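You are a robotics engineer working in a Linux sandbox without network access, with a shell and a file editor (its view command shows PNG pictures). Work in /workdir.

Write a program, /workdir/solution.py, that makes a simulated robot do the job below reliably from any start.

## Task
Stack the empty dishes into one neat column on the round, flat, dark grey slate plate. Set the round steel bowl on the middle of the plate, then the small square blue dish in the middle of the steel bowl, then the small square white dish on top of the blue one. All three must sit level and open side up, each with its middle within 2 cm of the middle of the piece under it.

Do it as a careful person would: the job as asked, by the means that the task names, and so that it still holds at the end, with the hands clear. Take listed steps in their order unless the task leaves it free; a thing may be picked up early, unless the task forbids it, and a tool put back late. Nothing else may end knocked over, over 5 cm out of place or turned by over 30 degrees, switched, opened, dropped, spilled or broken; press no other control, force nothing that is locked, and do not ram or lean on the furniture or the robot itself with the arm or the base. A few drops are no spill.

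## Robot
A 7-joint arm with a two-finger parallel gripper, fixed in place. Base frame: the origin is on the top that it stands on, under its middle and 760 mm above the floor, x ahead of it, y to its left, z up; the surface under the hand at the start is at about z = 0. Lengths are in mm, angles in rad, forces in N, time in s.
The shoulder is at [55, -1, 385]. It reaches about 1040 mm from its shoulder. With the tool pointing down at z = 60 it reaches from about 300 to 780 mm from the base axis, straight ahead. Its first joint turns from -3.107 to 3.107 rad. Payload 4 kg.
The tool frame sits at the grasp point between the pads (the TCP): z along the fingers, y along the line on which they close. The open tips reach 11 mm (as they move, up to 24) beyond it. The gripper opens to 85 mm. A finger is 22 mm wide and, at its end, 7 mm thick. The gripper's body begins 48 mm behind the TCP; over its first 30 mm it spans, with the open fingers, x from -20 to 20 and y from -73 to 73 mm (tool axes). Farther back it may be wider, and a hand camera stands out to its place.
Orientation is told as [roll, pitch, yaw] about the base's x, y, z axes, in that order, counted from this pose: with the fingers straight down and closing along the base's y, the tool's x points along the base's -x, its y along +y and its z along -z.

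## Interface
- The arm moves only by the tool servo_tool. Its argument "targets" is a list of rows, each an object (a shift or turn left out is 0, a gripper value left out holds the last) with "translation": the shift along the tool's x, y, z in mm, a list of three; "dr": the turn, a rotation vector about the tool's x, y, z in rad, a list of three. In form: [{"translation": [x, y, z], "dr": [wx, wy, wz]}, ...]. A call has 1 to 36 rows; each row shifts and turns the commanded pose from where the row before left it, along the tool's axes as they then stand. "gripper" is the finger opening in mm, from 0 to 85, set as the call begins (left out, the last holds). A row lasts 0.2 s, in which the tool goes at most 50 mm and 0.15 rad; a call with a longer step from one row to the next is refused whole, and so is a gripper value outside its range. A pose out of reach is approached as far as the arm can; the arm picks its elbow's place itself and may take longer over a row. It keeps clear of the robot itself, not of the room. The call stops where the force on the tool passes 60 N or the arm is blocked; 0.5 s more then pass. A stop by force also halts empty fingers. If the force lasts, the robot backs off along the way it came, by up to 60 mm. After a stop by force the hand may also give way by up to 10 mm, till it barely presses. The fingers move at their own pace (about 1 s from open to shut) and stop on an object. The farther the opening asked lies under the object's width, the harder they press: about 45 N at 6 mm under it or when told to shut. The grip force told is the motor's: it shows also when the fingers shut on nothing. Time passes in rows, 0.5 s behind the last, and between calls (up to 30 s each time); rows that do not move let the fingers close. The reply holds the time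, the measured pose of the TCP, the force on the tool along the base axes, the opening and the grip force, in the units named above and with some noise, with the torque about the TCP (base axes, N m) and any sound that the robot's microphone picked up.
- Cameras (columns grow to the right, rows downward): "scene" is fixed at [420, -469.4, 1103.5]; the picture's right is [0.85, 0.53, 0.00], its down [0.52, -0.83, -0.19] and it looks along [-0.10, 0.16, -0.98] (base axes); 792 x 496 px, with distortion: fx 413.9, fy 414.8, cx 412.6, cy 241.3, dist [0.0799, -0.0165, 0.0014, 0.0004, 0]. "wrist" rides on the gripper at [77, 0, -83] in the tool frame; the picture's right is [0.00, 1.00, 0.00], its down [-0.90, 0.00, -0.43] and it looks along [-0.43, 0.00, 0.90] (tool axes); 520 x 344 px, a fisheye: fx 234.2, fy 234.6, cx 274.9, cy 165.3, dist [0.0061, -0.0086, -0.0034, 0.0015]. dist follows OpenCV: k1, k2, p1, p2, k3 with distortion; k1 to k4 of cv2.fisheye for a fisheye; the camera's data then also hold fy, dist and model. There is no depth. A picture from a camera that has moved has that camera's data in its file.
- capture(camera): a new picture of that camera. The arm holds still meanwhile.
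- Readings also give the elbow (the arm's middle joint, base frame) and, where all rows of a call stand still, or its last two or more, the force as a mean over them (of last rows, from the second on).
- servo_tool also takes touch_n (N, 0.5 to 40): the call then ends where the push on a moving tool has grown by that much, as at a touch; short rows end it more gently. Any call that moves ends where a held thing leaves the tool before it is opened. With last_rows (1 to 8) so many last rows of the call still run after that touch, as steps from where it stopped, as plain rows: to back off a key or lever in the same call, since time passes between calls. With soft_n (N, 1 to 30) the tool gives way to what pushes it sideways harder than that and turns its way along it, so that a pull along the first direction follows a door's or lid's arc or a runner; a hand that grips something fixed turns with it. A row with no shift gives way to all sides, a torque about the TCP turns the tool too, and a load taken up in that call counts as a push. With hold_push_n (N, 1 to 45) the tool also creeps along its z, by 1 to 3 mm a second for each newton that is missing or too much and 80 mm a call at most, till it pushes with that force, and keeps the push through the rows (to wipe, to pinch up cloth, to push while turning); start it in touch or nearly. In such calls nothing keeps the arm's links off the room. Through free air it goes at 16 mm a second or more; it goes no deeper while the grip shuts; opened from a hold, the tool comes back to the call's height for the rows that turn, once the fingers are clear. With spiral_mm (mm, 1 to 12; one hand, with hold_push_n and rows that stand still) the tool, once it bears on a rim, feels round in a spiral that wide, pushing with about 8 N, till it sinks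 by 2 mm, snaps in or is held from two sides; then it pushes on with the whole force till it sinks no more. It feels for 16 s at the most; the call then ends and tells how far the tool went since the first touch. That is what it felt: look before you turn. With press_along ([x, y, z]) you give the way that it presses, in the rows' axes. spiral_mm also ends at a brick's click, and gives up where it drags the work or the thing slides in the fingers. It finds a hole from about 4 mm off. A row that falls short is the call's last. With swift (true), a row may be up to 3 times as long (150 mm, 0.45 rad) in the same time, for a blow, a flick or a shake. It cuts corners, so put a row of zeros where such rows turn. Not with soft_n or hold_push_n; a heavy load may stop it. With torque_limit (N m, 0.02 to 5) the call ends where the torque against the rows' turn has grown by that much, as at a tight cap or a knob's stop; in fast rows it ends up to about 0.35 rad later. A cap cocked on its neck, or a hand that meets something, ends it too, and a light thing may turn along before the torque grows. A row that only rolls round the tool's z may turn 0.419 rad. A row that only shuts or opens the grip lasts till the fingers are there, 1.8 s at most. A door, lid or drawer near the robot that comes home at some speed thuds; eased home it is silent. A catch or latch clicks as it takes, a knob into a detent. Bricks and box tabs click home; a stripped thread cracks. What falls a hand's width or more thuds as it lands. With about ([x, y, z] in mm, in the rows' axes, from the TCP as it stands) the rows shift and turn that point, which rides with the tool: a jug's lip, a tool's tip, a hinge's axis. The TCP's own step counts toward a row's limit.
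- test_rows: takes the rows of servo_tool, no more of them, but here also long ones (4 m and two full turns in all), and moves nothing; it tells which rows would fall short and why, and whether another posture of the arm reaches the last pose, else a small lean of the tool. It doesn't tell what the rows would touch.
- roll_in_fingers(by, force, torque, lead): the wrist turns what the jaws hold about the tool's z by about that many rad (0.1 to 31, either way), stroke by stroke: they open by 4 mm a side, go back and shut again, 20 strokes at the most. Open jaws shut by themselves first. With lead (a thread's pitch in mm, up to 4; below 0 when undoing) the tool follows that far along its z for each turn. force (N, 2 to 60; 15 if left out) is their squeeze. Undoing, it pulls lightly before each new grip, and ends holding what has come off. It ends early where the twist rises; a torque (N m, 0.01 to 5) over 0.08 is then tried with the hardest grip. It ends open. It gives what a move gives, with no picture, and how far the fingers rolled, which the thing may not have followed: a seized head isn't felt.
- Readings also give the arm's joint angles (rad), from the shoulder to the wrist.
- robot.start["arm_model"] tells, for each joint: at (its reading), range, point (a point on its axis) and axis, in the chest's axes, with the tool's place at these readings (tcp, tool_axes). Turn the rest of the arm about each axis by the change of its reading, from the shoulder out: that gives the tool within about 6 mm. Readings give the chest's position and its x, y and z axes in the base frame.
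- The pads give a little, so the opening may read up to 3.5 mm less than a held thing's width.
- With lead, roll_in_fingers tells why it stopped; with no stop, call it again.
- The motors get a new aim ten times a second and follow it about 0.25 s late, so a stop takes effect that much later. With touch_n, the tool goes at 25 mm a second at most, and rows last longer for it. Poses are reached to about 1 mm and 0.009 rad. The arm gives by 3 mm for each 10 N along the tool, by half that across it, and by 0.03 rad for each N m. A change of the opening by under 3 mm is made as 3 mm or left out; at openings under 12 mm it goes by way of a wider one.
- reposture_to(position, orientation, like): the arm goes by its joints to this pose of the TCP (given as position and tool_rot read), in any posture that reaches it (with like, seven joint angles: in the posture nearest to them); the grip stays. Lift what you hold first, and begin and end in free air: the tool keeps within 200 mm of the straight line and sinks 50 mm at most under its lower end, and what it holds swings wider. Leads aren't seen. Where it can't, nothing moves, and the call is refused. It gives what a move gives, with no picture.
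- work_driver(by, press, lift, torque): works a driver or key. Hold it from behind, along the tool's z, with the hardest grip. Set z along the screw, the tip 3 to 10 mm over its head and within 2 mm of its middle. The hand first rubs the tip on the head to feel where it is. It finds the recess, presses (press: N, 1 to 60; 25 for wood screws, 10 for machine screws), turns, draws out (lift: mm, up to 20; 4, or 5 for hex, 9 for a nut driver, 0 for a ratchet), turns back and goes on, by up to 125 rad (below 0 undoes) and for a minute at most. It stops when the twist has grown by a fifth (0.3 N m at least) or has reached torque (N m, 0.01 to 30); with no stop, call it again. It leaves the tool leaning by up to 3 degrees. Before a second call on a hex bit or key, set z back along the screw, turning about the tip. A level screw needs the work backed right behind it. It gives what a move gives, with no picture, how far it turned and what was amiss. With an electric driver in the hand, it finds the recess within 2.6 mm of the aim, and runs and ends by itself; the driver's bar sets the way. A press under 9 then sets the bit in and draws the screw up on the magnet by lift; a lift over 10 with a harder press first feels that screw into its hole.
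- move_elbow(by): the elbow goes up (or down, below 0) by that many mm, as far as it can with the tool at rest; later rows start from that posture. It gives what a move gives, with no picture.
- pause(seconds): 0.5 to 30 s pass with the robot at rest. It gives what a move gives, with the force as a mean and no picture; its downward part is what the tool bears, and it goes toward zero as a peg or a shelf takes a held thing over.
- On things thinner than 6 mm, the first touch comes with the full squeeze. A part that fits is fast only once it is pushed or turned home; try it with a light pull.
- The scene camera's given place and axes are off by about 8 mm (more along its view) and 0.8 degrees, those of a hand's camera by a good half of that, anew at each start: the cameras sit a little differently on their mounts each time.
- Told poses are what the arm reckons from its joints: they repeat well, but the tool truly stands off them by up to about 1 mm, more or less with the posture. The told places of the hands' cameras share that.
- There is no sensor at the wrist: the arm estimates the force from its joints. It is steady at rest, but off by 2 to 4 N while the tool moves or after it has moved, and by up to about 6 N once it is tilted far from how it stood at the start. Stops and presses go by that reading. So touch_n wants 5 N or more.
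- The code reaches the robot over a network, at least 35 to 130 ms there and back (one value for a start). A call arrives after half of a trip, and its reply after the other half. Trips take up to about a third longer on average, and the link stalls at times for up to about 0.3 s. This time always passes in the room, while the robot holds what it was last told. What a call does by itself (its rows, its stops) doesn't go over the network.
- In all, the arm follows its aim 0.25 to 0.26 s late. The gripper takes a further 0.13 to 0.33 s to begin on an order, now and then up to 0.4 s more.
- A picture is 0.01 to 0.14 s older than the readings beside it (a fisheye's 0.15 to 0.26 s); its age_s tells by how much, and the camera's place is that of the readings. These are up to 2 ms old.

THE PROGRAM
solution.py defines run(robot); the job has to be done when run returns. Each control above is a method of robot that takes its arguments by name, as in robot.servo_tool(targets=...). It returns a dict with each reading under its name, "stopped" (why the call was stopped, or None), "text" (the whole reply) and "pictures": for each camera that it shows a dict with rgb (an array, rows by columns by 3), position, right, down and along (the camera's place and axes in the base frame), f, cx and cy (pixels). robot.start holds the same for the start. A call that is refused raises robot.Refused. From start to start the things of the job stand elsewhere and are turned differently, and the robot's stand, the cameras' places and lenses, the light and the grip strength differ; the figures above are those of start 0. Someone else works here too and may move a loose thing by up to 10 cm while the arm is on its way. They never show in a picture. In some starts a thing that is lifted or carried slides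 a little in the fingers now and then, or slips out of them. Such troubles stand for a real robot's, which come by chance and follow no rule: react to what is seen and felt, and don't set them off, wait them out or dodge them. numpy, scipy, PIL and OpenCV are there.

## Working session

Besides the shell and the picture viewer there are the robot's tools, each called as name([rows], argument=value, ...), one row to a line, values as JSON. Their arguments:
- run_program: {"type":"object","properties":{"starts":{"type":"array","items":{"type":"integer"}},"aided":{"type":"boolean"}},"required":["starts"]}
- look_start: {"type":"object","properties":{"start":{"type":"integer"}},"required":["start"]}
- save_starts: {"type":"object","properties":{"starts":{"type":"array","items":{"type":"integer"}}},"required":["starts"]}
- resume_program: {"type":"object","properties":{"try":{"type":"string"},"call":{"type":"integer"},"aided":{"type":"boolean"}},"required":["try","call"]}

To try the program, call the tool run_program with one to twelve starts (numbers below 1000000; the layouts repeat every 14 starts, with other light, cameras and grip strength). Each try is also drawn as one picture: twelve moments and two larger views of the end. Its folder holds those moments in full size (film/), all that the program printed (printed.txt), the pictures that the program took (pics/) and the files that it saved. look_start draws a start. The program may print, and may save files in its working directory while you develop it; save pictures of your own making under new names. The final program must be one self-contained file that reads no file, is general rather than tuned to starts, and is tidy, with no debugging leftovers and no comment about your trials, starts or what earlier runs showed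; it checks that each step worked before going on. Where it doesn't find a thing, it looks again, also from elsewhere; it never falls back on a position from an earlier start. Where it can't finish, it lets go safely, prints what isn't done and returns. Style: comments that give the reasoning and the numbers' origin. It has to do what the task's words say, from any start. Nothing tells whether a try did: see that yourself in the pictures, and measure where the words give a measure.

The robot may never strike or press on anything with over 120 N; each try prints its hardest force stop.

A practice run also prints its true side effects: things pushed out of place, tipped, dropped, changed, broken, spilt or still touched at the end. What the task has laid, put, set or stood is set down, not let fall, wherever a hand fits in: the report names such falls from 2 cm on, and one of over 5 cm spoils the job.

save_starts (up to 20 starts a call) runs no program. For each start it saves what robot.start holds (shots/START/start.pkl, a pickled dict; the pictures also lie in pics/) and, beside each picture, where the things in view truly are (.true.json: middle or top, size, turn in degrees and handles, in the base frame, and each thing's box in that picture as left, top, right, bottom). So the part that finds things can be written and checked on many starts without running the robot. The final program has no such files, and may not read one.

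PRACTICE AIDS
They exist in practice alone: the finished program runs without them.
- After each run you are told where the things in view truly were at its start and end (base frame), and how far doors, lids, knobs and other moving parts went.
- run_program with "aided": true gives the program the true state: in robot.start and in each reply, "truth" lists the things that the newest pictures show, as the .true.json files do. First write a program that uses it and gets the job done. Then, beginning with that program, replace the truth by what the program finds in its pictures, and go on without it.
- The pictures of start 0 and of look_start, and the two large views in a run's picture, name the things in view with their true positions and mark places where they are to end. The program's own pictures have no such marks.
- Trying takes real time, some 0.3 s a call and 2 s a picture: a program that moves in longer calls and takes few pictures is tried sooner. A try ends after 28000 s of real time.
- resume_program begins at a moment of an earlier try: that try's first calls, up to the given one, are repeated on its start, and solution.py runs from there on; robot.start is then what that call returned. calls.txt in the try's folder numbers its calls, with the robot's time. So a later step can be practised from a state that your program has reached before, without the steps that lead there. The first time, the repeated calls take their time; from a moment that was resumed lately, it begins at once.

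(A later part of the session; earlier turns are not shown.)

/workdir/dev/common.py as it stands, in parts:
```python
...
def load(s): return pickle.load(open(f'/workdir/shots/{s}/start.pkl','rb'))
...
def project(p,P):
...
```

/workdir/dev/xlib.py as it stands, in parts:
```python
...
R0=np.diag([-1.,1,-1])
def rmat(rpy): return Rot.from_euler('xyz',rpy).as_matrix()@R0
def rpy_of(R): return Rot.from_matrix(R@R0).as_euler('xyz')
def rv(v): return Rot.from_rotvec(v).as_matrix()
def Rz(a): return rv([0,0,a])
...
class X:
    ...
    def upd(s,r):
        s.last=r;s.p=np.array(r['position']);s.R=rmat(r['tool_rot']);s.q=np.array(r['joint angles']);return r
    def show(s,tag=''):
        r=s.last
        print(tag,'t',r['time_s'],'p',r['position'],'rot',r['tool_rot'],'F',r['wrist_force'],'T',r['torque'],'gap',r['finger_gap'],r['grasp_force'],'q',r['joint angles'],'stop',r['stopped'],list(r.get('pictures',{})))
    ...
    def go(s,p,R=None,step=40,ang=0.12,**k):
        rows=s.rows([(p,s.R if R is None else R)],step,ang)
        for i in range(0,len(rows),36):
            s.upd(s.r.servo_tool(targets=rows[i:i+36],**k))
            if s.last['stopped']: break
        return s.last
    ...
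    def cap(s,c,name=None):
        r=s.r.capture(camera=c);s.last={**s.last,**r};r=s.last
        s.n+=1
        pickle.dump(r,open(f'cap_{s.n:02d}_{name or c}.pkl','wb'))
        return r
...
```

View /tmp/a.png

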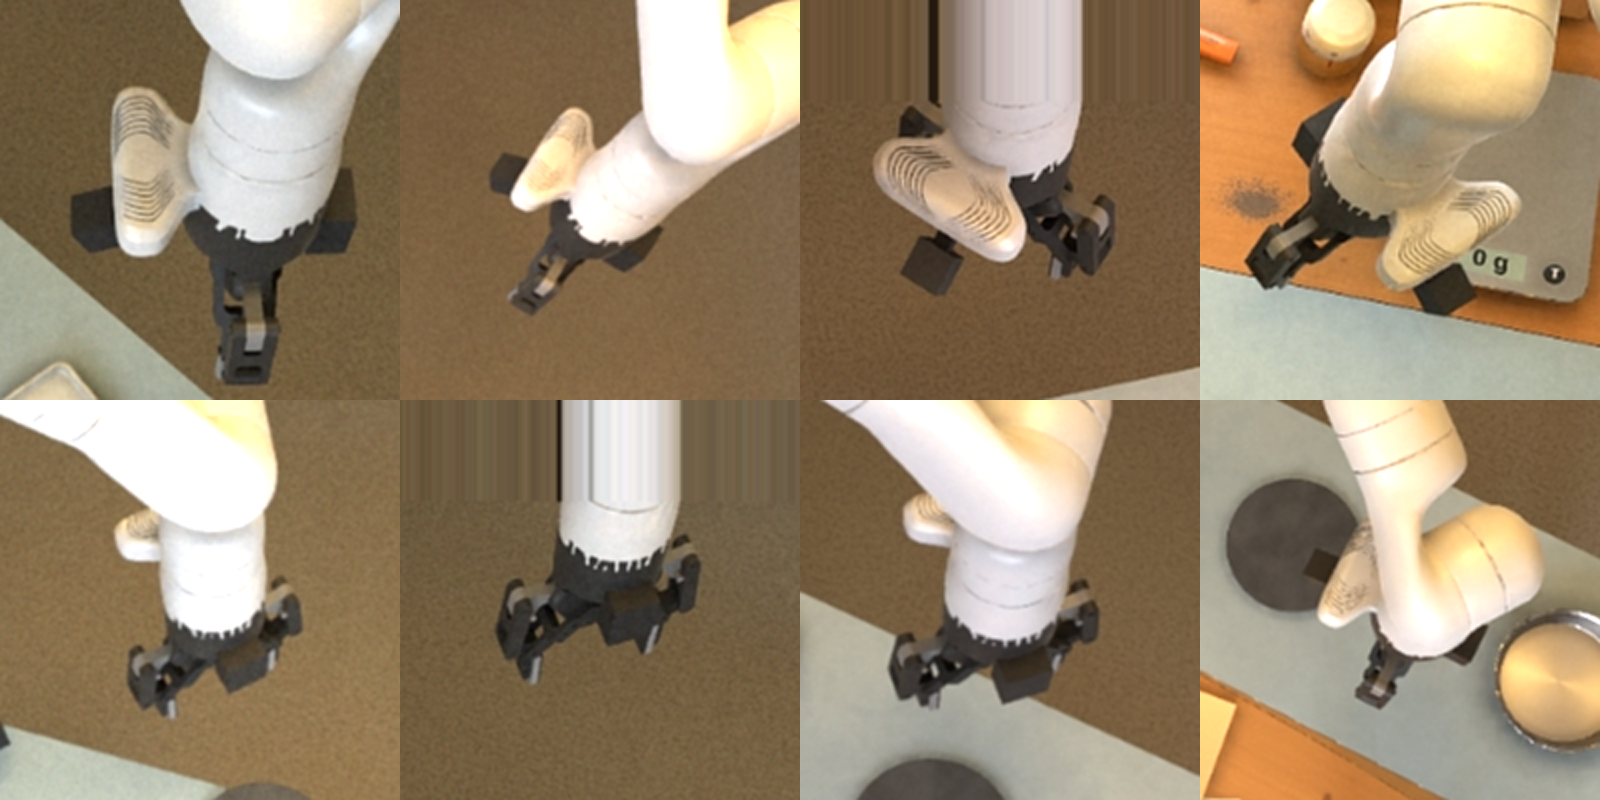

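```bash
cd /workdir/dev; cat > kin1.py <<'EOF'
from common import *
from xlib import rmat
HAND=np.array([[0,0,-125,42],[0,0,-80,38],[0,40,-50,22],[0,-40,-50,22],[84,0,-95,22],[55,0,-95,15],[62,30,-160,24],[62,-30,-160,24],[-55,0,-100,22],[0,0,-190,42],[0,0,-245,42],[0,0,-309,50]],float)
ims=[]
for s in [2,9,14,11,10,12,15,7]:
    d=load(s);p=d['pictures']['scene'];R=rmat(d['tool_rot']);t=np.array(d['position'])
    # shift by the mean error of the job's things is ignored; only a rough check
    c=project(p,t+R@[0,0,-120]);k=2.5
    im=cv2.getRectSubPix(p['rgb'],(160,160),tuple(c))
    im=cv2.resize(np.clip(im*1.5,0,255).astype(np.uint8),(400,400),interpolation=cv2.INTER_CUBIC)[:,:,::-1].copy()
    for h in HAND:
        P=t+R@h[:3];u=(project(p,P)-c)*k+200;r=h[3]*p['f']/((P-p['position'])@p['along'])*k
        cv2.circle(im,tuple(u.astype(int)),int(r),(0,255,0),1)
    ims.append(im)
cv2.imwrite('/tmp/a.png',np.vstack([np.hstack(ims[:4]),np.hstack(ims[4:])]))
EOF
python3 kin1.py
cat > e3.py <<'EOF'
def run(robot):
    x=X(robot);x.show('start')
    def T(tag,poses):
        rows=x.rows(poses,step=2000,ang=3)
        print(tag,robot.test_rows(targets=rows)['text'])
    def rp(p,R,q):
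        t=time.time()
        try:
            x.upd(robot.reposture_to(position=list(map(float,p)),orientation=rpy_of(R).tolist(),like=list(map(float,q))));x.show('rp');print('   asked',np.array(p),np.array(q),time.time()-t, x.last['text'].split('\n')[-1])
        except robot.Refused as e: print('refused',e)
    rp([400,0,250],Rz(np.pi)@R0,[0,.2,0,1.9,0,1.0,0])
    rp([400,0,250],R0,[0,.2,0,1.9,0,1.0,3])
    rp([400,0,250],Rz(.6)@R0,[0,.2,0,1.9,0,1.0,2.5])
    rp([400,0,250],Rz(-.6)@R0,[0,.2,0,1.9,0,1.0,-2.5])
    rp([400,0,250],Rz(np.pi)@R0,[0,.2,0,1.9,0,1.0,0])
    x.cap('wrist')
    # where does the stand stop the hand?
    for pitch in [15,25,35]:
        for sg in [0,1]:
            R=rv([0,np.radians(pitch),0])@Rz(np.pi*(1-sg*0.5))@R0
            for xx in [220,200,180,160,140]:
                T('pitch %d sg %d x %d'%(pitch,sg,xx),[([330,0,100],R),([330,0,28],R),([xx,0,28],R)])
    for a in [-1,-2,-2.9]:
        rp([60+340*np.cos(a),340*np.sin(a),250],Rz(np.pi+a)@R0,[a,.2,0,1.9,0,1.0,0])
        x.cap('wrist')
    x.cap('scene')
    for pitch in [0,15,25,35]:
        for sg in [0,1]:
            R=rv([0,-np.radians(pitch),0])@Rz(np.pi*sg*0.5)@R0
            for xx in [-200,-180,-160,-140,-120]:
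                T('back pitch %d sg %d x %d'%(pitch,sg,xx),[([-270,-30,100],R),([-270,-30,28],R),([xx,-30,28],R)])
    for yy in [50,100,150,200,250]:
        T('back y %d'%yy,[([-300,0,150],R0),([-300,yy,150],R0),([-300,yy,40],R0)])
    x.go([-300,0,200],R0);x.show()
    x.go([-300,110,200],R0);x.show();x.cap('wrist')
    x.go([-300,-50,200],R0);x.show()
EOF
cat xlib.py e3.py > ../solution.py
```

```text
(no output)
```

View /tmp/a.png

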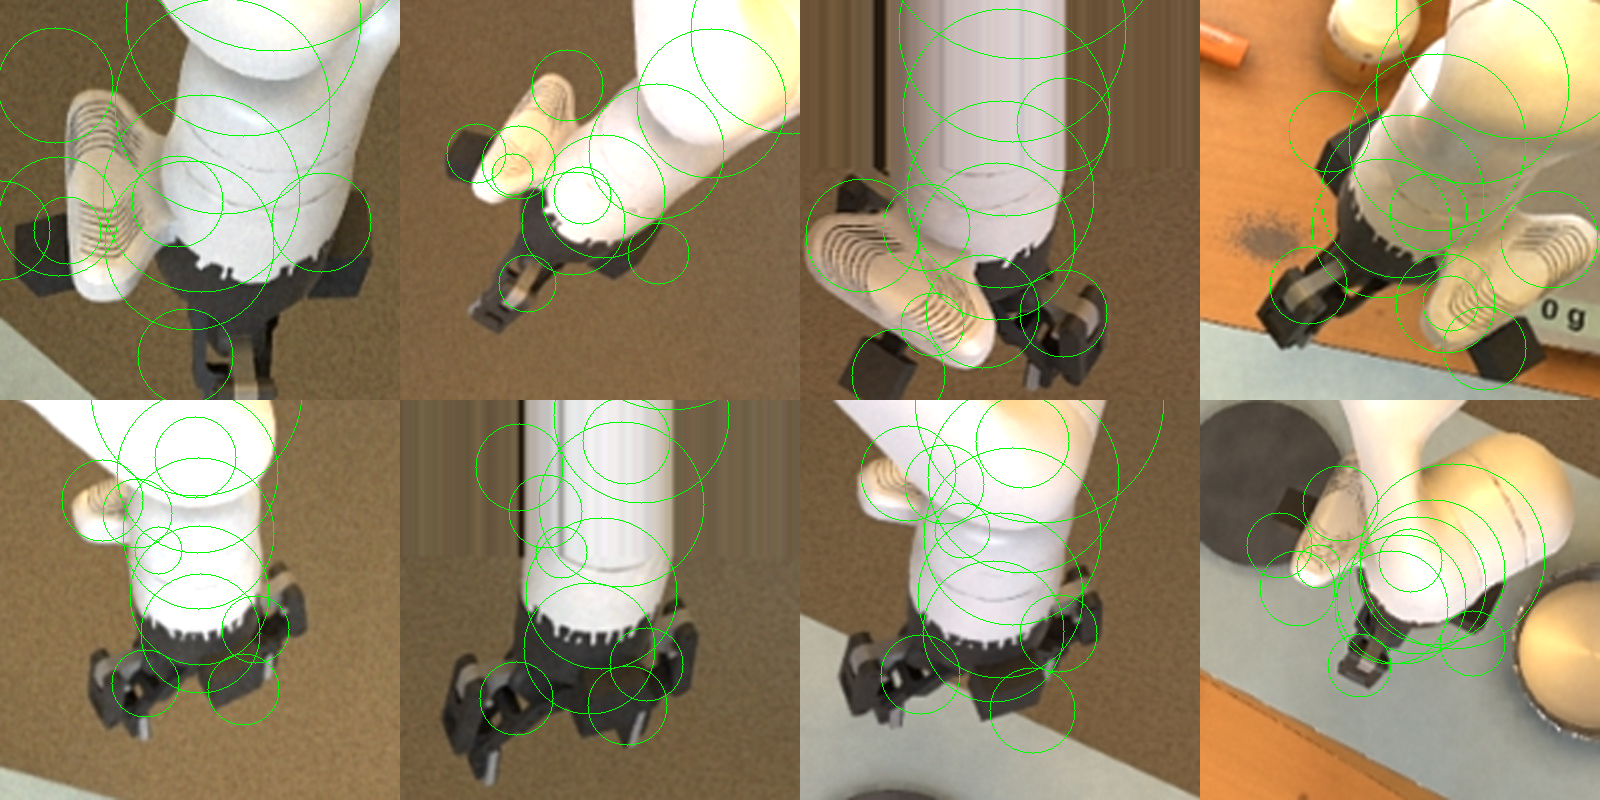

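run_program(starts=[7])

```text
start 7: the program ran to its end; ended at 65 s after 92 calls; force stops 0; side effects: none; picture: runs/006_start7/film.png
truly, at the start (base frame, mm): steel parts dish middle [733.0, 14.0, 21.0], turned -114.0 degrees; slate candle plate middle [413.0, 18.0, 3.0], turned -165.0 degrees; nozzle dish middle [203.0, 27.0, 7.0], turned 156.0 degrees; parts dish top [733.0, 14.0, 14.0], turned -114.0 degrees; pin dish middle [-183.0, -6.0, 7.0], turned -37.0 degrees; torch tail cap middle [635.0, -317.0, 112.0], turned 90.0 degrees; pocket torch middle [635.0, -317.0, 52.0], turned 90.0 degrees; gift voucher middle [483.0, -289.0, 0.0], its own corners [[486.0, -255.0, 1.0], [447.0, -274.0, 1.0], [472.0, -320.0, 0.0], [528.0, -308.0, 1.0]], 100% lying open; gift voucher middle [478.0, -291.0, 1.0], its own corners [[482.0, -258.0, 2.0], [444.0, -274.0, 1.0], [467.0, -321.0, 1.0], [519.0, -312.0, 1.0]], 100% lying open; kraft notebook middle [346.0, -253.0, 4.0], turned 97.0 degrees; till receipt middle [561.0, -336.0, 0.0], its own corners [[563.0, -283.0, 0.0], [521.0, -325.0, 0.0], [558.0, -384.0, 0.0], [604.0, -351.0, 1.0]], 100% lying open; till receipt middle [529.0, -350.0, 1.0], its own corners [[556.0, -321.0, 3.0], [497.0, -325.0, 0.0], [505.0, -384.0, 0.0], [557.0, -369.0, 2.0]], 100% lying open; parking ticket middle [509.0, -348.0, 1.0], its own corners [[536.0, -328.0, 2.0], [481.0, -327.0, 1.0], [483.0, -368.0, 1.0], [535.0, -371.0, 2.0]], 100% lying open; ring box lid middle [587.0, -379.0, 16.0], turned to -0.0 degrees (shut 0.0, open 100.0); velvet ring box middle [587.0, -379.0, 6.0], turned 100.0 degrees; paper tab middle [642.0, -371.0, 0.0], its own corners [[662.0, -365.0, 0.0], [622.0, -362.0, 0.0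], [622.0, -377.0, 0.0], [661.0, -381.0, 0.0]], 100% lying open
truly, at the end (base frame, mm): steel parts dish middle [733.0, 14.0, 21.0], turned -114.0 degrees; slate candle plate middle [413.0, 18.0, 3.0], turned -165.0 degrees; nozzle dish middle [203.0, 27.0, 7.0], turned 156.0 degrees; parts dish top [733.0, 14.0, 14.0], turned -114.0 degrees; pin dish middle [-183.0, -6.0, 7.0], turned -37.0 degrees; tealight middle [-330.0, -230.0, 11.0], turned -180.0 degrees; kitchen scale tare button middle [-125.0, -204.0, 19.0], slid to -0.0 (shut 0.0, open 2.0); candle snuffer middle [-223.0, -272.0, 15.0], turned 92.0 degrees; votive candle middle [-400.0, -280.0, 29.0], turned 180.0 degrees; kitchen scale middle [-70.0, -290.0, 9.0], turned 180.0 degrees; desk fan speed dial middle [-291.0, -435.0, 47.0], turned to 0.0 degrees (shut 0.0, open 120.0); desk fan vanes middle [-295.0, -464.0, 265.0], turned to 0.0 degrees (shut 0.0, open 180.0)
truly, parts that move: ring box lid turns from 0 (shut) to 100 (open) degrees: -0 at the start, -0 to -0 on the way, -0 at the end; torch button slides from 0 (shut) to 2 (open) mm: -0 at the start, -0 to -0 on the way, -0 at the end; dial turns from 0 (shut) to 355 (open) degrees: 0 at the start, 0 to 0 on the way, 0 at the end; kitchen scale tare button slides from 0 (shut) to 2 (open) mm: -0 at the start, -0 to -0 on the way, -0 at the end; desk fan vanes turns from 0 (shut) to 180 (open) degrees: 0 at the start, 0 to 0 on the way, 0 at the end; ultrasonic bath timer knob turns from 0 (shut) to 270 (open) degrees: 0 at the start, 0 to 0 on the way, 0 at the end; ultrasonic bath power button slides from 0 (shut) to 2 (open) mm: -0 at the start, -0 to -0 on the way, -0 at the end; desk fan speed dial turns from 0 (shut) to 120 (open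) degrees: 0 at the start, 0 to 0 on the way, 0 at the end
d 0.0 rad; no clear posture reaches the last pose from here; it does with the tool turned by [0.471, 0.0, 0.227] rad about the base axes)
back pitch 25 sg 1 x -200 every row is in reach
back pitch 25 sg 1 x -180 every row is in reach
back pitch 25 sg 1 x -160 every row is in reach
back pitch 25 sg 1 x -140 would fall short: row 3 (row 3: the arm would meet the robot's body; short by 22.0 mm and 0.0 rad; no clear posture reaches the last pose from here; it does with the tool turned by [0.0, -0.524, 0.0] rad about the base axes)
back pitch 25 sg 1 x -120 would fall short: row 3 (row 3: the arm would meet the robot's body; short by 42.0 mm and 0.0 rad; no clear posture reaches the last pose from here)
back pitch 35 sg 0 x -200 every row is in reach
back pitch 35 sg 0 x -180 every row is in reach
back pitch 35 sg 0 x -160 every row is in reach
back pitch 35 sg 0 x -140 every row is in reach
back pitch 35 sg 0 x -120 would fall short: row 3 (row 3: the arm would meet the robot's body; short by 6.0 mm and 0.0 rad; no clear posture reaches the last pose from here; it does with the tool turned by [0.297, 0.367, 0.209] rad about the base axes)
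back pitch 35 sg 1 x -200 every row is in reach
back pitch 35 sg 1 x -180 every row is in reach
back pitch 35 sg 1 x -160 every row is in reach
back pitch 35 sg 1 x -140 would fall short: row 3 (row 3: the arm would meet the robot's body; short by 18.0 mm and 0.0 rad; no clear posture reaches the last pose from here; it does with the tool turned by [0.0, -0.262, 0.0] rad about the base axes)
back pitch 35 sg 1 x -120 would fall short: row 3 (row 3: the arm would meet the robot's body; short by 37.0 mm and 0.0 rad; no clear posture reaches the last pose from here; it does with the tool turned by [0.0, -0.524, 0.0] rad about the base axes)
back y 50 every row is in reach
back y 100 every row is in reach
back y 150 every row is in reach
back y 200 every row is in reach
back y 250 every row is in reach
 t 61.9 p [-300.1, -0.3, 200.3] rot [0.003, 0.0, 0.0] F [-0.7, -1.5, 1.5] T [0.02, -0.01, 0.08] gap 85.3 0.0 q [-2.859, 0.449, 0.377, 2.098, -0.267, 0.641, 0.274] stop None []
 t 63.0 p [-299.7, 110.1, 200.0] rot [-0.007, -0.002, 0.002] F [-2.1, 0.1, 2.2] T [0.0, -0.17, -0.05] gap 85.3 0.1 q [-2.978, 0.522, 0.646, 2.049, -0.478, 0.726, 0.789] stop None []
 t 64.6 p [-300.9, -50.7, 198.7] rot [0.004, 0.002, -0.002] F [-1.1, -1.1, 1.8] T [0.08, 0.12, 0.1] gap 85.3 0.1 q [-2.466, 0.52, 0.735, 2.096, -0.531, 0.712, 0.407] stop None []
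```

```bash
cd /workdir/runs/006_start7; cut -c1-260 printed.txt | sed 's/would fall short: //; s/no clear posture reaches the last pose from here/NOPOST/; s/ rad about the base axes//'; python3 -c "
import cv2,glob,numpy as np
f=sorted(glob.glob('pics/0*_wrist.png'))[0:10]
ims=[cv2.imread(x) for x in f]
while len(ims)%3: ims.append(ims[0]*0)
cv2.imwrite('/tmp/a.png',np.vstack([np.hstack(ims[i:i+3]) for i in range(0,len(ims),3)]))
"
```

```text
start t 0.0 p [539.5, -63.1, 290.5] rot [0.0, 0.002, -0.002] F [0.0, 0.0, 0.0] T [0.0, 0.0, 0.0] gap 85.3 0.1 q [0.431, 0.649, 0.937, 1.576, -0.55, 1.201, -2.531] stop None ['scene', 'wrist']
rp t 7.7 p [400.2, -0.3, 250.0] rot [-0.002, -0.001, 3.138] F [-1.8, -1.6, 1.3] T [0.28, 0.02, 0.08] gap 85.3 0.0 q [-0.164, 0.307, -0.197, 2.077, 0.084, 0.764, -0.087] stop None []
   asked [400   0 250] [0.  0.2 0.  1.9 0.  1.  0. ] 9.131323099136353 chest axes: [[1.0, 0.0, 0.0], [0.0, 1.0, 0.0], [0.0, 0.0, 1.0]]
rp t 17.4 p [399.9, 0.0, 249.8] rot [0.002, -0.002, -0.004] F [-1.7, -1.0, 3.5] T [0.19, -0.01, -0.09] gap 85.3 0.1 q [-0.258, 0.318, -0.316, 2.075, 0.136, 0.766, 2.997] stop None []
   asked [400   0 250] [0.  0.2 0.  1.9 0.  1.  3. ] 11.407525777816772 chest axes: [[1.0, 0.0, 0.0], [0.0, 1.0, 0.0], [0.0, 0.0, 1.0]]
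rp t 20.6 p [400.4, -0.2, 249.5] rot [0.004, 0.0, 0.602] F [-3.2, -0.6, 1.5] T [-0.08, -0.26, 0.1] gap 85.3 0.1 q [-0.85, 0.634, -1.237, 2.056, 0.728, 0.991, 2.972] stop None []
   asked [400   0 250] [0.  0.2 0.  1.9 0.  1.  2.5] 3.644277334213257 chest axes: [[1.0, 0.0, 0.0], [0.0, 1.0, 0.0], [0.0, 0.0, 1.0]]
rp t 38.4 p [399.6, 0.3, 249.2] rot [-0.001, 0.005, -0.601] F [-1.9, 0.2, 1.1] T [-0.08, -0.07, -0.03] gap 85.3 0.1 q [0.901, 0.557, 1.288, 2.108, -0.656, 0.979, -2.991] stop None []
   asked [400   0 250] [ 0.   0.2  0.   1.9  0.   1.  -2.5] 19.429158687591553 chest axes: [[1.0, 0.0, 0.0], [0.0, 1.0, 0.0], [0.0, 0.0, 1.0]]
rp t 47.5 p [399.8, -0.0, 249.3] rot [0.002, 0.0, -3.14] F [-2.9, -0.1, 3.8] T [-0.01, -0.27, -0.14] gap 85.3 0.0 q [-0.166, 0.309, -0.204, 2.079, 0.093, 0.763, -0.093] stop None []
   asked [400   0 250] [0.  0.2 0.  1.9 0.  1.  0. ] 10.413877964019775 chest axes: [[1.0, 0.0, 0.0], [0.0, 1.0, 0.0], [0.0, 0.0, 1.0]]
pitch 15 sg 0 x 220 every row is in reach
pitch 15 sg 0 x 200 row 3 (row 3: joint 4 at its end (1 is at the shoulder); short by 16.0 mm and 0.0 rad; NOPOST; it does with the tool turned by [0.244, 0.0, -0.07])
pitch 15 sg 0 x 180 row 3 (row 3: joint 4 at its end (1 is at the shoulder); short by 36.0 mm and 0.0 rad; NOPOST; it does with the tool turned by [-0.175, 0.192, 0.052])
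pitch 15 sg 0 x 160 row 3 (row 3: joint 4 at its end (1 is at the shoulder); short by 45.0 mm and 0.0 rad; NOPOST; it does with the tool turned by [-0.175, 0.192, 0.052])
pitch 15 sg 0 x 140 row 3 (row 3: joint 4 at its end (1 is at the shoulder); short by 76.0 mm and 0.0 rad; NOPOST; it does with the tool turned by [-0.175, 0.192, 0.052])
pitch 15 sg 1 x 220 every row is in reach
pitch 15 sg 1 x 200 row 3 (row 3: joint 4 at its end (1 is at the shoulder); short by 16.0 mm and 0.0 rad; NOPOST; it does with the tool turned by [-0.244, 0.0, 0.07])
pitch 15 sg 1 x 180 row 3 (row 3: joint 4 at its end (1 is at the shoulder); short by 36.0 mm and 0.0 rad; NOPOST; it does with the tool turned by [-0.175, 0.192, 0.052])
pitch 15 sg 1 x 160 row 3 (row 3: joint 4 at its end (1 is at the shoulder); short by 56.0 mm and 0.0 rad; NOPOST)
pitch 15 sg 1 x 140 row 3 (row 3: joint 4 at its end (1 is at the shoulder); short by 76.0 mm and 0.0 rad; NOPOST)
pitch 25 sg 0 x 220 every row is in reach
pitch 25 sg 0 x 200 every row is in reach
pitch 25 sg 0 x 180 every row is in reach
pitch 25 sg 0 x 160 every row is in reach
pitch 25 sg 0 x 140 row 3 (row 3: joint 4 at its end (1 is at the shoulder); short by 19.0 mm and 0.0 rad; NOPOST; it does with the tool turned by [0.244, 0.0, -0.105])
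pitch 25 sg 1 x 220 every row is in reach
pitch 25 sg 1 x 200 every row is in reach
pitch 25 sg 1 x 180 every row is in reach
pitch 25 sg 1 x 160 row 3 (row 3: the arm would meet the robot's body; short by 13.0 mm and 0.0 rad; NOPOST; it does with the tool turned by [0.0, 0.524, 0.0])
pitch 25 sg 1 x 140 row 3 (row 3: the arm would meet the robot's body; short by 33.0 mm and 0.0 rad; NOPOST)
pitch 35 sg 0 x 220 every row is in reach
pitch 35 sg 0 x 200 every row is in reach
pitch 35 sg 0 x 180 every row is in reach
pitch 35 sg 0 x 160 every row is in reach
pitch 35 sg 0 x 140 every row is in reach
pitch 35 sg 1 x 220 every row is in reach
pitch 35 sg 1 x 200 every row is in reach
pitch 35 sg 1 x 180 every row is in reach
pitch 35 sg 1 x 160 every row is in reach
pitch 35 sg 1 x 140 row 3 (row 3: the arm would meet the robot's body; short by 22.0 mm and 0.0 rad; NOPOST)
rp t 51.1 p [242.8, -286.4, 250.1] rot [-0.005, 0.0, 2.143] F [-3.8, -2.9, 3.2] T [0.27, -0.33, -0.04] gap 85.3 0.1 q [-0.846, 0.297, 0.202, 2.089, -0.093, 0.764, 0.108] stop None []
   asked [ 243.703 -286.1    250.   ] [-1.   0.2  0.   1.9  0.   1.   0. ] 2.556256055831909 chest axes: [[1.0, 0.0, 0.0], [0.0, 1.0, 0.0], [0.0, 0.0, 1.0]]
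rp t 54.8 p [-82.2, -309.4, 250.0] rot [-0.004, 0.0, 1.14] F [-2.7, -0.3, 1.8] T [0.15, -0.21, 0.0] gap 85.3 0.0 q [-1.941, 0.297, 0.086, 2.084, -0.042, 0.763, 0.051] stop None []
   asked [ -81.49  -309.161  250.   ] [-2.   0.2  0.   1.9  0.   1.   0. ] 4.4804065227508545 chest axes: [[1.0, 0.0, 0.0], [0.0, 1.0, 0.0], [0.0, 0.0, 1.0]]
rp t 57.8 p [-269.9, -81.2, 249.7] rot [0.002, -0.002, 0.244] F [-3.6, -2.6, 0.8] T [0.29, -0.33, -0.03] gap 85.3 0.1 q [-2.85, 0.297, 0.065, 2.084, -0.024, 0.763, 0.031] stop None []
   asked [-270.126  -81.345  250.   ] [-2.9  0.2  0.   1.9  0.   1.   0. ] 3.432379961013794 chest axes: [[1.0, 0.0, 0.0], [0.0, 1.0, 0.0], [0.0, 0.0, 1.0]]
back pitch 0 sg 0 x -200 every row is in reach
back pitch 0 sg 0 x -180 every row is in reach
back pitch 0 sg 0 x -160 row 3 (row 3: joint 1, 4 at its end (1 is at the shoulder); short by 14.0 mm and 0.0 rad; NOPOST; it does with the tool turned by [-0.262, 0.0, 0.0])
back pitch 0 sg 0 x -140 row 3 (row 3: joint 1, 4 at its end (1 is at the shoulder); short by 34.0 mm and 0.0 rad; NOPOST; it does with the tool turned by [0.262, 0.0, 0.0])
back pitch 0 sg 0 x -120 row 3 (row 3: joint 1, 4 at its end (1 is at the shoulder); short by 55.0 mm and 0.0 rad; NOPOST)
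back pitch 0 sg 1 x -200 every row is in reach
back pitch 0 sg 1 x -180 every row is in reach
back pitch 0 sg 1 x -160 row 3 (row 3: joint 1, 4 at its end (1 is at the shoulder); short by 14.0 mm and 0.0 rad; NOPOST; it does with the tool turned by [0.0, -0.524, 0.0])
back pitch 0 sg 1 x -140 row 3 (row 3: joint 1, 4 at its end (1 is at the shoulder); short by 34.0 mm and 0.0 rad; NOPOST)
back pitch 0 sg 1 x -120 row 3 (row 3: joint 1, 4 at its end (1 is at the shoulder); short by 55.0 mm and 0.0 rad; NOPOST)
back pitch 15 sg 0 x -200 every row is in reach
back pitch 15 sg 0 x -180 every row is in reach
back pitch 15 sg 0 x -160 every row is in reach
back pitch 15 sg 0 x -140 every row is in reach
back pitch 15 sg 0 x -120 row 3 (row 3: the arm would meet the robot's body; short by 4.0 mm and 0.0 rad; NOPOST; it does with the tool turned by [0.506, 0.0, 0.14])
back pitch 15 sg 1 x -200 every row is in reach
back pitch 15 sg 1 x -180 every row is in reach
back pitch 15 sg 1 x -160 row 3 (row 3: the arm would meet the robot's body; short by 6.0 mm and 0.0 rad; NOPOST; it does with the tool turned by [0.0, -0.262, 0.0])
back pitch 15 sg 1 x -140 row 3 (row 3: the arm would meet the robot's body; short by 26.0 mm and 0.0 rad; NOPOST; it does with the tool turned by [0.0, -0.524, 0.0])
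back pitch 15 sg 1 x -120 row 3 (row 3: the arm would meet the robot's body; short by 46.0 mm and 0.0 rad; NOPOST)
back pitch 25 sg 0 x -200 every row is in reach
back pitch 25 sg 0 x -180 every row is in reach
back pitch 25 sg 0 x -160 every row is in reach
back pitch 25 sg 0 x -140 every row is in reach
back pitch 25 sg 0 x -120 row 3 (row 3: the arm would meet the robot's body; short by 5.0 mm and 0.0 rad; NOPOST; it does with the tool turned by [0.471, 0.0, 0.227])
back pitch 25 sg 1 x -200 every row is in reach
back pitch 25 sg 1 x -180 every row is in reach
back pitch 25 sg 1 x -160 every row is in reach
back pitch 25 sg 1 x -140 row 3 (row 3: the arm would meet the robot's body; short by 22.0 mm and 0.0 rad; NOPOST; it does with the tool turned by [0.0, -0.524, 0.0])
back pitch 25 sg 1 x -120 row 3 (row 3: the arm would meet the robot's body; short by 42.0 mm and 0.0 rad; NOPOST)
back pitch 35 sg 0 x -200 every row is in reach
back pitch 35 sg 0 x -180 every row is in reach
back pitch 35 sg 0 x -160 every row is in reach
back pitch 35 sg 0 x -140 every row is in reach
back pitch 35 sg 0 x -120 row 3 (row 3: the arm would meet the robot's body; short by 6.0 mm and 0.0 rad; NOPOST; it does with the tool turned by [0.297, 0.367, 0.209])
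back pitch 35 sg 1 x -200 every row is in reach
back pitch 35 sg 1 x -180 every row is in reach
back pitch 35 sg 1 x -160 every row is in reach
back pitch 35 sg 1 x -140 row 3 (row 3: the arm would meet the robot's body; short by 18.0 mm and 0.0 rad; NOPOST; it does with the tool turned by [0.0, -0.262, 0.0])
back pitch 35 sg 1 x -120 row 3 (row 3: the arm would meet the robot's body; short by 37.0 mm and 0.0 rad; NOPOST; it does with the tool turned by [0.0, -0.524, 0.0])
back y 50 every row is in reach
back y 100 every row is in reach
back y 150 every row is in reach
back y 200 every row is in reach
back y 250 every row is in reach
 t 61.9 p [-300.1, -0.3, 200.3] rot [0.003, 0.0, 0.0] F [-0.7, -1.5, 1.5] T [0.02, -0.01, 0.08] gap 85.3 0.0 q [-2.859, 0.449, 0.377, 2.098, -0.267, 0.641, 0.274] stop None []
 t 63.0 p [-299.7, 110.1, 200.0] rot [-0.007, -0.002, 0.002] F [-2.1, 0.1, 2.2] T [0.0, -0.17, -0.05] gap 85.3 0.1 q [-2.978, 0.522, 0.646, 2.049, -0.478, 0.726, 0.789] stop None []
 t 64.6 p [-300.9, -50.7, 198.7] rot [0.004, 0.002, -0.002] F [-1.1, -1.1, 1.8] T [0.08, 0.12, 0.1] gap 85.3 0.1 q [-2.466, 0.52, 0.735, 2.096, -0.531, 0.712, 0.407] stop None []
```

View /tmp/a.png

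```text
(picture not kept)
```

```bash
cd /workdir; ls . dev runs; cat dev/common.py | head -5
```

```text
.:
dev
pics
runs
shots
solution.py
start0

dev:
common.py
e1.py
e2.py
e3.py
kin0.py
kin1.py
xlib.py

runs:
002_start18
003_start1
004_start1
005_start7
006_start7
import numpy as np, cv2, pickle, json
def load(s): return pickle.load(open(f'/workdir/shots/{s}/start.pkl','rb'))
def truth(s,cam='scene'):
    t=json.load(open(f'/workdir/shots/{s}/pics/000_{cam}.true.json'))
    return t['things']
```

save_starts(starts=[20,21,22,23,24,25,26,27,28,29,30,31,32,33,34,35,36,37,38,39])

```text
shots/20: start.pkl, pics/000_scene.true.json, pics/000_wrist.true.json
shots/21: start.pkl, pics/000_scene.true.json, pics/000_wrist.true.json
shots/22: start.pkl, pics/000_scene.true.json, pics/000_wrist.true.json
shots/23: start.pkl, pics/000_scene.true.json, pics/000_wrist.true.json
shots/24: start.pkl, pics/000_scene.true.json, pics/000_wrist.true.json
shots/25: start.pkl, pics/000_scene.true.json, pics/000_wrist.true.json
shots/26: start.pkl, pics/000_scene.true.json, pics/000_wrist.true.json
shots/27: start.pkl, pics/000_scene.true.json, pics/000_wrist.true.json
shots/28: start.pkl, pics/000_scene.true.json, pics/000_wrist.true.json
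shots/29: start.pkl, pics/000_scene.true.json, pics/000_wrist.true.json
shots/30: start.pkl, pics/000_scene.true.json, pics/000_wrist.true.json
shots/31: start.pkl, pics/000_scene.true.json, pics/000_wrist.true.json
shots/32: start.pkl, pics/000_scene.true.json, pics/000_wrist.true.json
shots/33: start.pkl, pics/000_scene.true.json, pics/000_wrist.true.json
shots/34: start.pkl, pics/000_scene.true.json, pics/000_wrist.true.json
shots/35: start.pkl, pics/000_scene.true.json, pics/000_wrist.true.json
shots/36: start.pkl, pics/000_scene.true.json, pics/000_wrist.true.json
shots/37: start.pkl, pics/000_scene.true.json, pics/000_wrist.true.json
shots/38: start.pkl, pics/000_scene.true.json, pics/000_wrist.true.json
shots/39: start.pkl, pics/000_scene.true.json, pics/000_wrist.true.json
```

save_starts(starts=[40,41,42,43,44,45,46,47,48,49,50,51,52,53,54,55,56,57,58,59])

```text
shots/40: start.pkl, pics/000_scene.true.json, pics/000_wrist.true.json
shots/41: start.pkl, pics/000_scene.true.json, pics/000_wrist.true.json
shots/42: start.pkl, pics/000_scene.true.json, pics/000_wrist.true.json
shots/43: start.pkl, pics/000_scene.true.json, pics/000_wrist.true.json
shots/44: start.pkl, pics/000_scene.true.json, pics/000_wrist.true.json
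shots/45: start.pkl, pics/000_scene.true.json, pics/000_wrist.true.json
shots/46: start.pkl, pics/000_scene.true.json, pics/000_wrist.true.json
shots/47: start.pkl, pics/000_scene.true.json, pics/000_wrist.true.json
shots/48: start.pkl, pics/000_scene.true.json, pics/000_wrist.true.json
shots/49: start.pkl, pics/000_scene.true.json, pics/000_wrist.true.json
shots/50: start.pkl, pics/000_scene.true.json, pics/000_wrist.true.json
shots/51: start.pkl, pics/000_scene.true.json, pics/000_wrist.true.json
shots/52: start.pkl, pics/000_scene.true.json, pics/000_wrist.true.json
shots/53: start.pkl, pics/000_scene.true.json, pics/000_wrist.true.json
shots/54: start.pkl, pics/000_scene.true.json, pics/000_wrist.true.json
shots/55: start.pkl, pics/000_scene.true.json, pics/000_wrist.true.json
shots/56: start.pkl, pics/000_scene.true.json, pics/000_wrist.true.json
shots/57: start.pkl, pics/000_scene.true.json, pics/000_wrist.true.json
shots/58: start.pkl, pics/000_scene.true.json, pics/000_wrist.true.json
shots/59: start.pkl, pics/000_scene.true.json, pics/000_wrist.true.json
```

save_starts(starts=[60,61,62,63,64,65,66,67,68,69,70,71,72,73,74,75,76,77,78,79])

```text
shots/60: start.pkl, pics/000_scene.true.json, pics/000_wrist.true.json
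shots/61: start.pkl, pics/000_scene.true.json, pics/000_wrist.true.json
shots/62: start.pkl, pics/000_scene.true.json, pics/000_wrist.true.json
shots/63: start.pkl, pics/000_scene.true.json, pics/000_wrist.true.json
shots/64: start.pkl, pics/000_scene.true.json, pics/000_wrist.true.json
shots/65: start.pkl, pics/000_scene.true.json, pics/000_wrist.true.json
shots/66: start.pkl, pics/000_scene.true.json, pics/000_wrist.true.json
shots/67: start.pkl, pics/000_scene.true.json, pics/000_wrist.true.json
shots/68: start.pkl, pics/000_scene.true.json, pics/000_wrist.true.json
shots/69: start.pkl, pics/000_scene.true.json, pics/000_wrist.true.json
shots/70: start.pkl, pics/000_scene.true.json, pics/000_wrist.true.json
shots/71: start.pkl, pics/000_scene.true.json, pics/000_wrist.true.json
shots/72: start.pkl, pics/000_scene.true.json, pics/000_wrist.true.json
shots/73: start.pkl, pics/000_scene.true.json, pics/000_wrist.true.json
shots/74: start.pkl, pics/000_scene.true.json, pics/000_wrist.true.json
shots/75: start.pkl, pics/000_scene.true.json, pics/000_wrist.true.json
shots/76: start.pkl, pics/000_scene.true.json, pics/000_wrist.true.json
shots/77: start.pkl, pics/000_scene.true.json, pics/000_wrist.true.json
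shots/78: start.pkl, pics/000_scene.true.json, pics/000_wrist.true.json
shots/79: start.pkl, pics/000_scene.true.json, pics/000_wrist.true.json
```

```bash
cd /workdir/dev; ls ../runs/006_start7/*.pkl; python3 -c "
from common import *
import glob
fs=sorted(glob.glob('../runs/006_start7/cap*wrist.pkl'))
ims=[]
for f in fs:
    p=pickle.load(open(f,'rb'))['pictures']['wrist']
    im=p['rgb'][:,:,::-1].astype(float)
    im=(255*(im/255)**0.55).astype(np.uint8)
    k=3
    big=cv2.resize(im,None,fx=k,fy=k,interpolation=cv2.INTER_CUBIC)
    def poly(P,c):
        uv=project(p,P);cv2.polylines(big,[((uv+.5)*k).astype(np.int32)],False,c,1)
    t=np.linspace(0,1,30)[:,None]
    C=np.array([[-78,-125],[122,-125],[122,210],[-78,210],[-78,-125.]])
    for z,c in [(100,(0,255,0)),(75,(0,0,255))]:
        poly(np.c_[np.vstack([C[i]*(1-t)+C[i+1]*t for i in range(4)]),np.full(120,z)],c)
    a=np.linspace(0,6.3,80)
    poly(np.c_[115*np.cos(a),115*np.sin(a),0*a],(255,0,0))
    ims.append(big[200*k:,130*k:390*k])
ims.append(ims[0]*0)
cv2.imwrite('/tmp/a.png',np.vstack([np.hstack(ims[0:2]),np.hstack(ims[2:4]),np.hstack(ims[4:6])]))
"
```

```text
../runs/006_start7/cap_01_wrist.pkl
../runs/006_start7/cap_02_wrist.pkl
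../runs/006_start7/cap_03_wrist.pkl
../runs/006_start7/cap_04_wrist.pkl
../runs/006_start7/cap_05_scene.pkl
../runs/006_start7/cap_06_wrist.pkl
```

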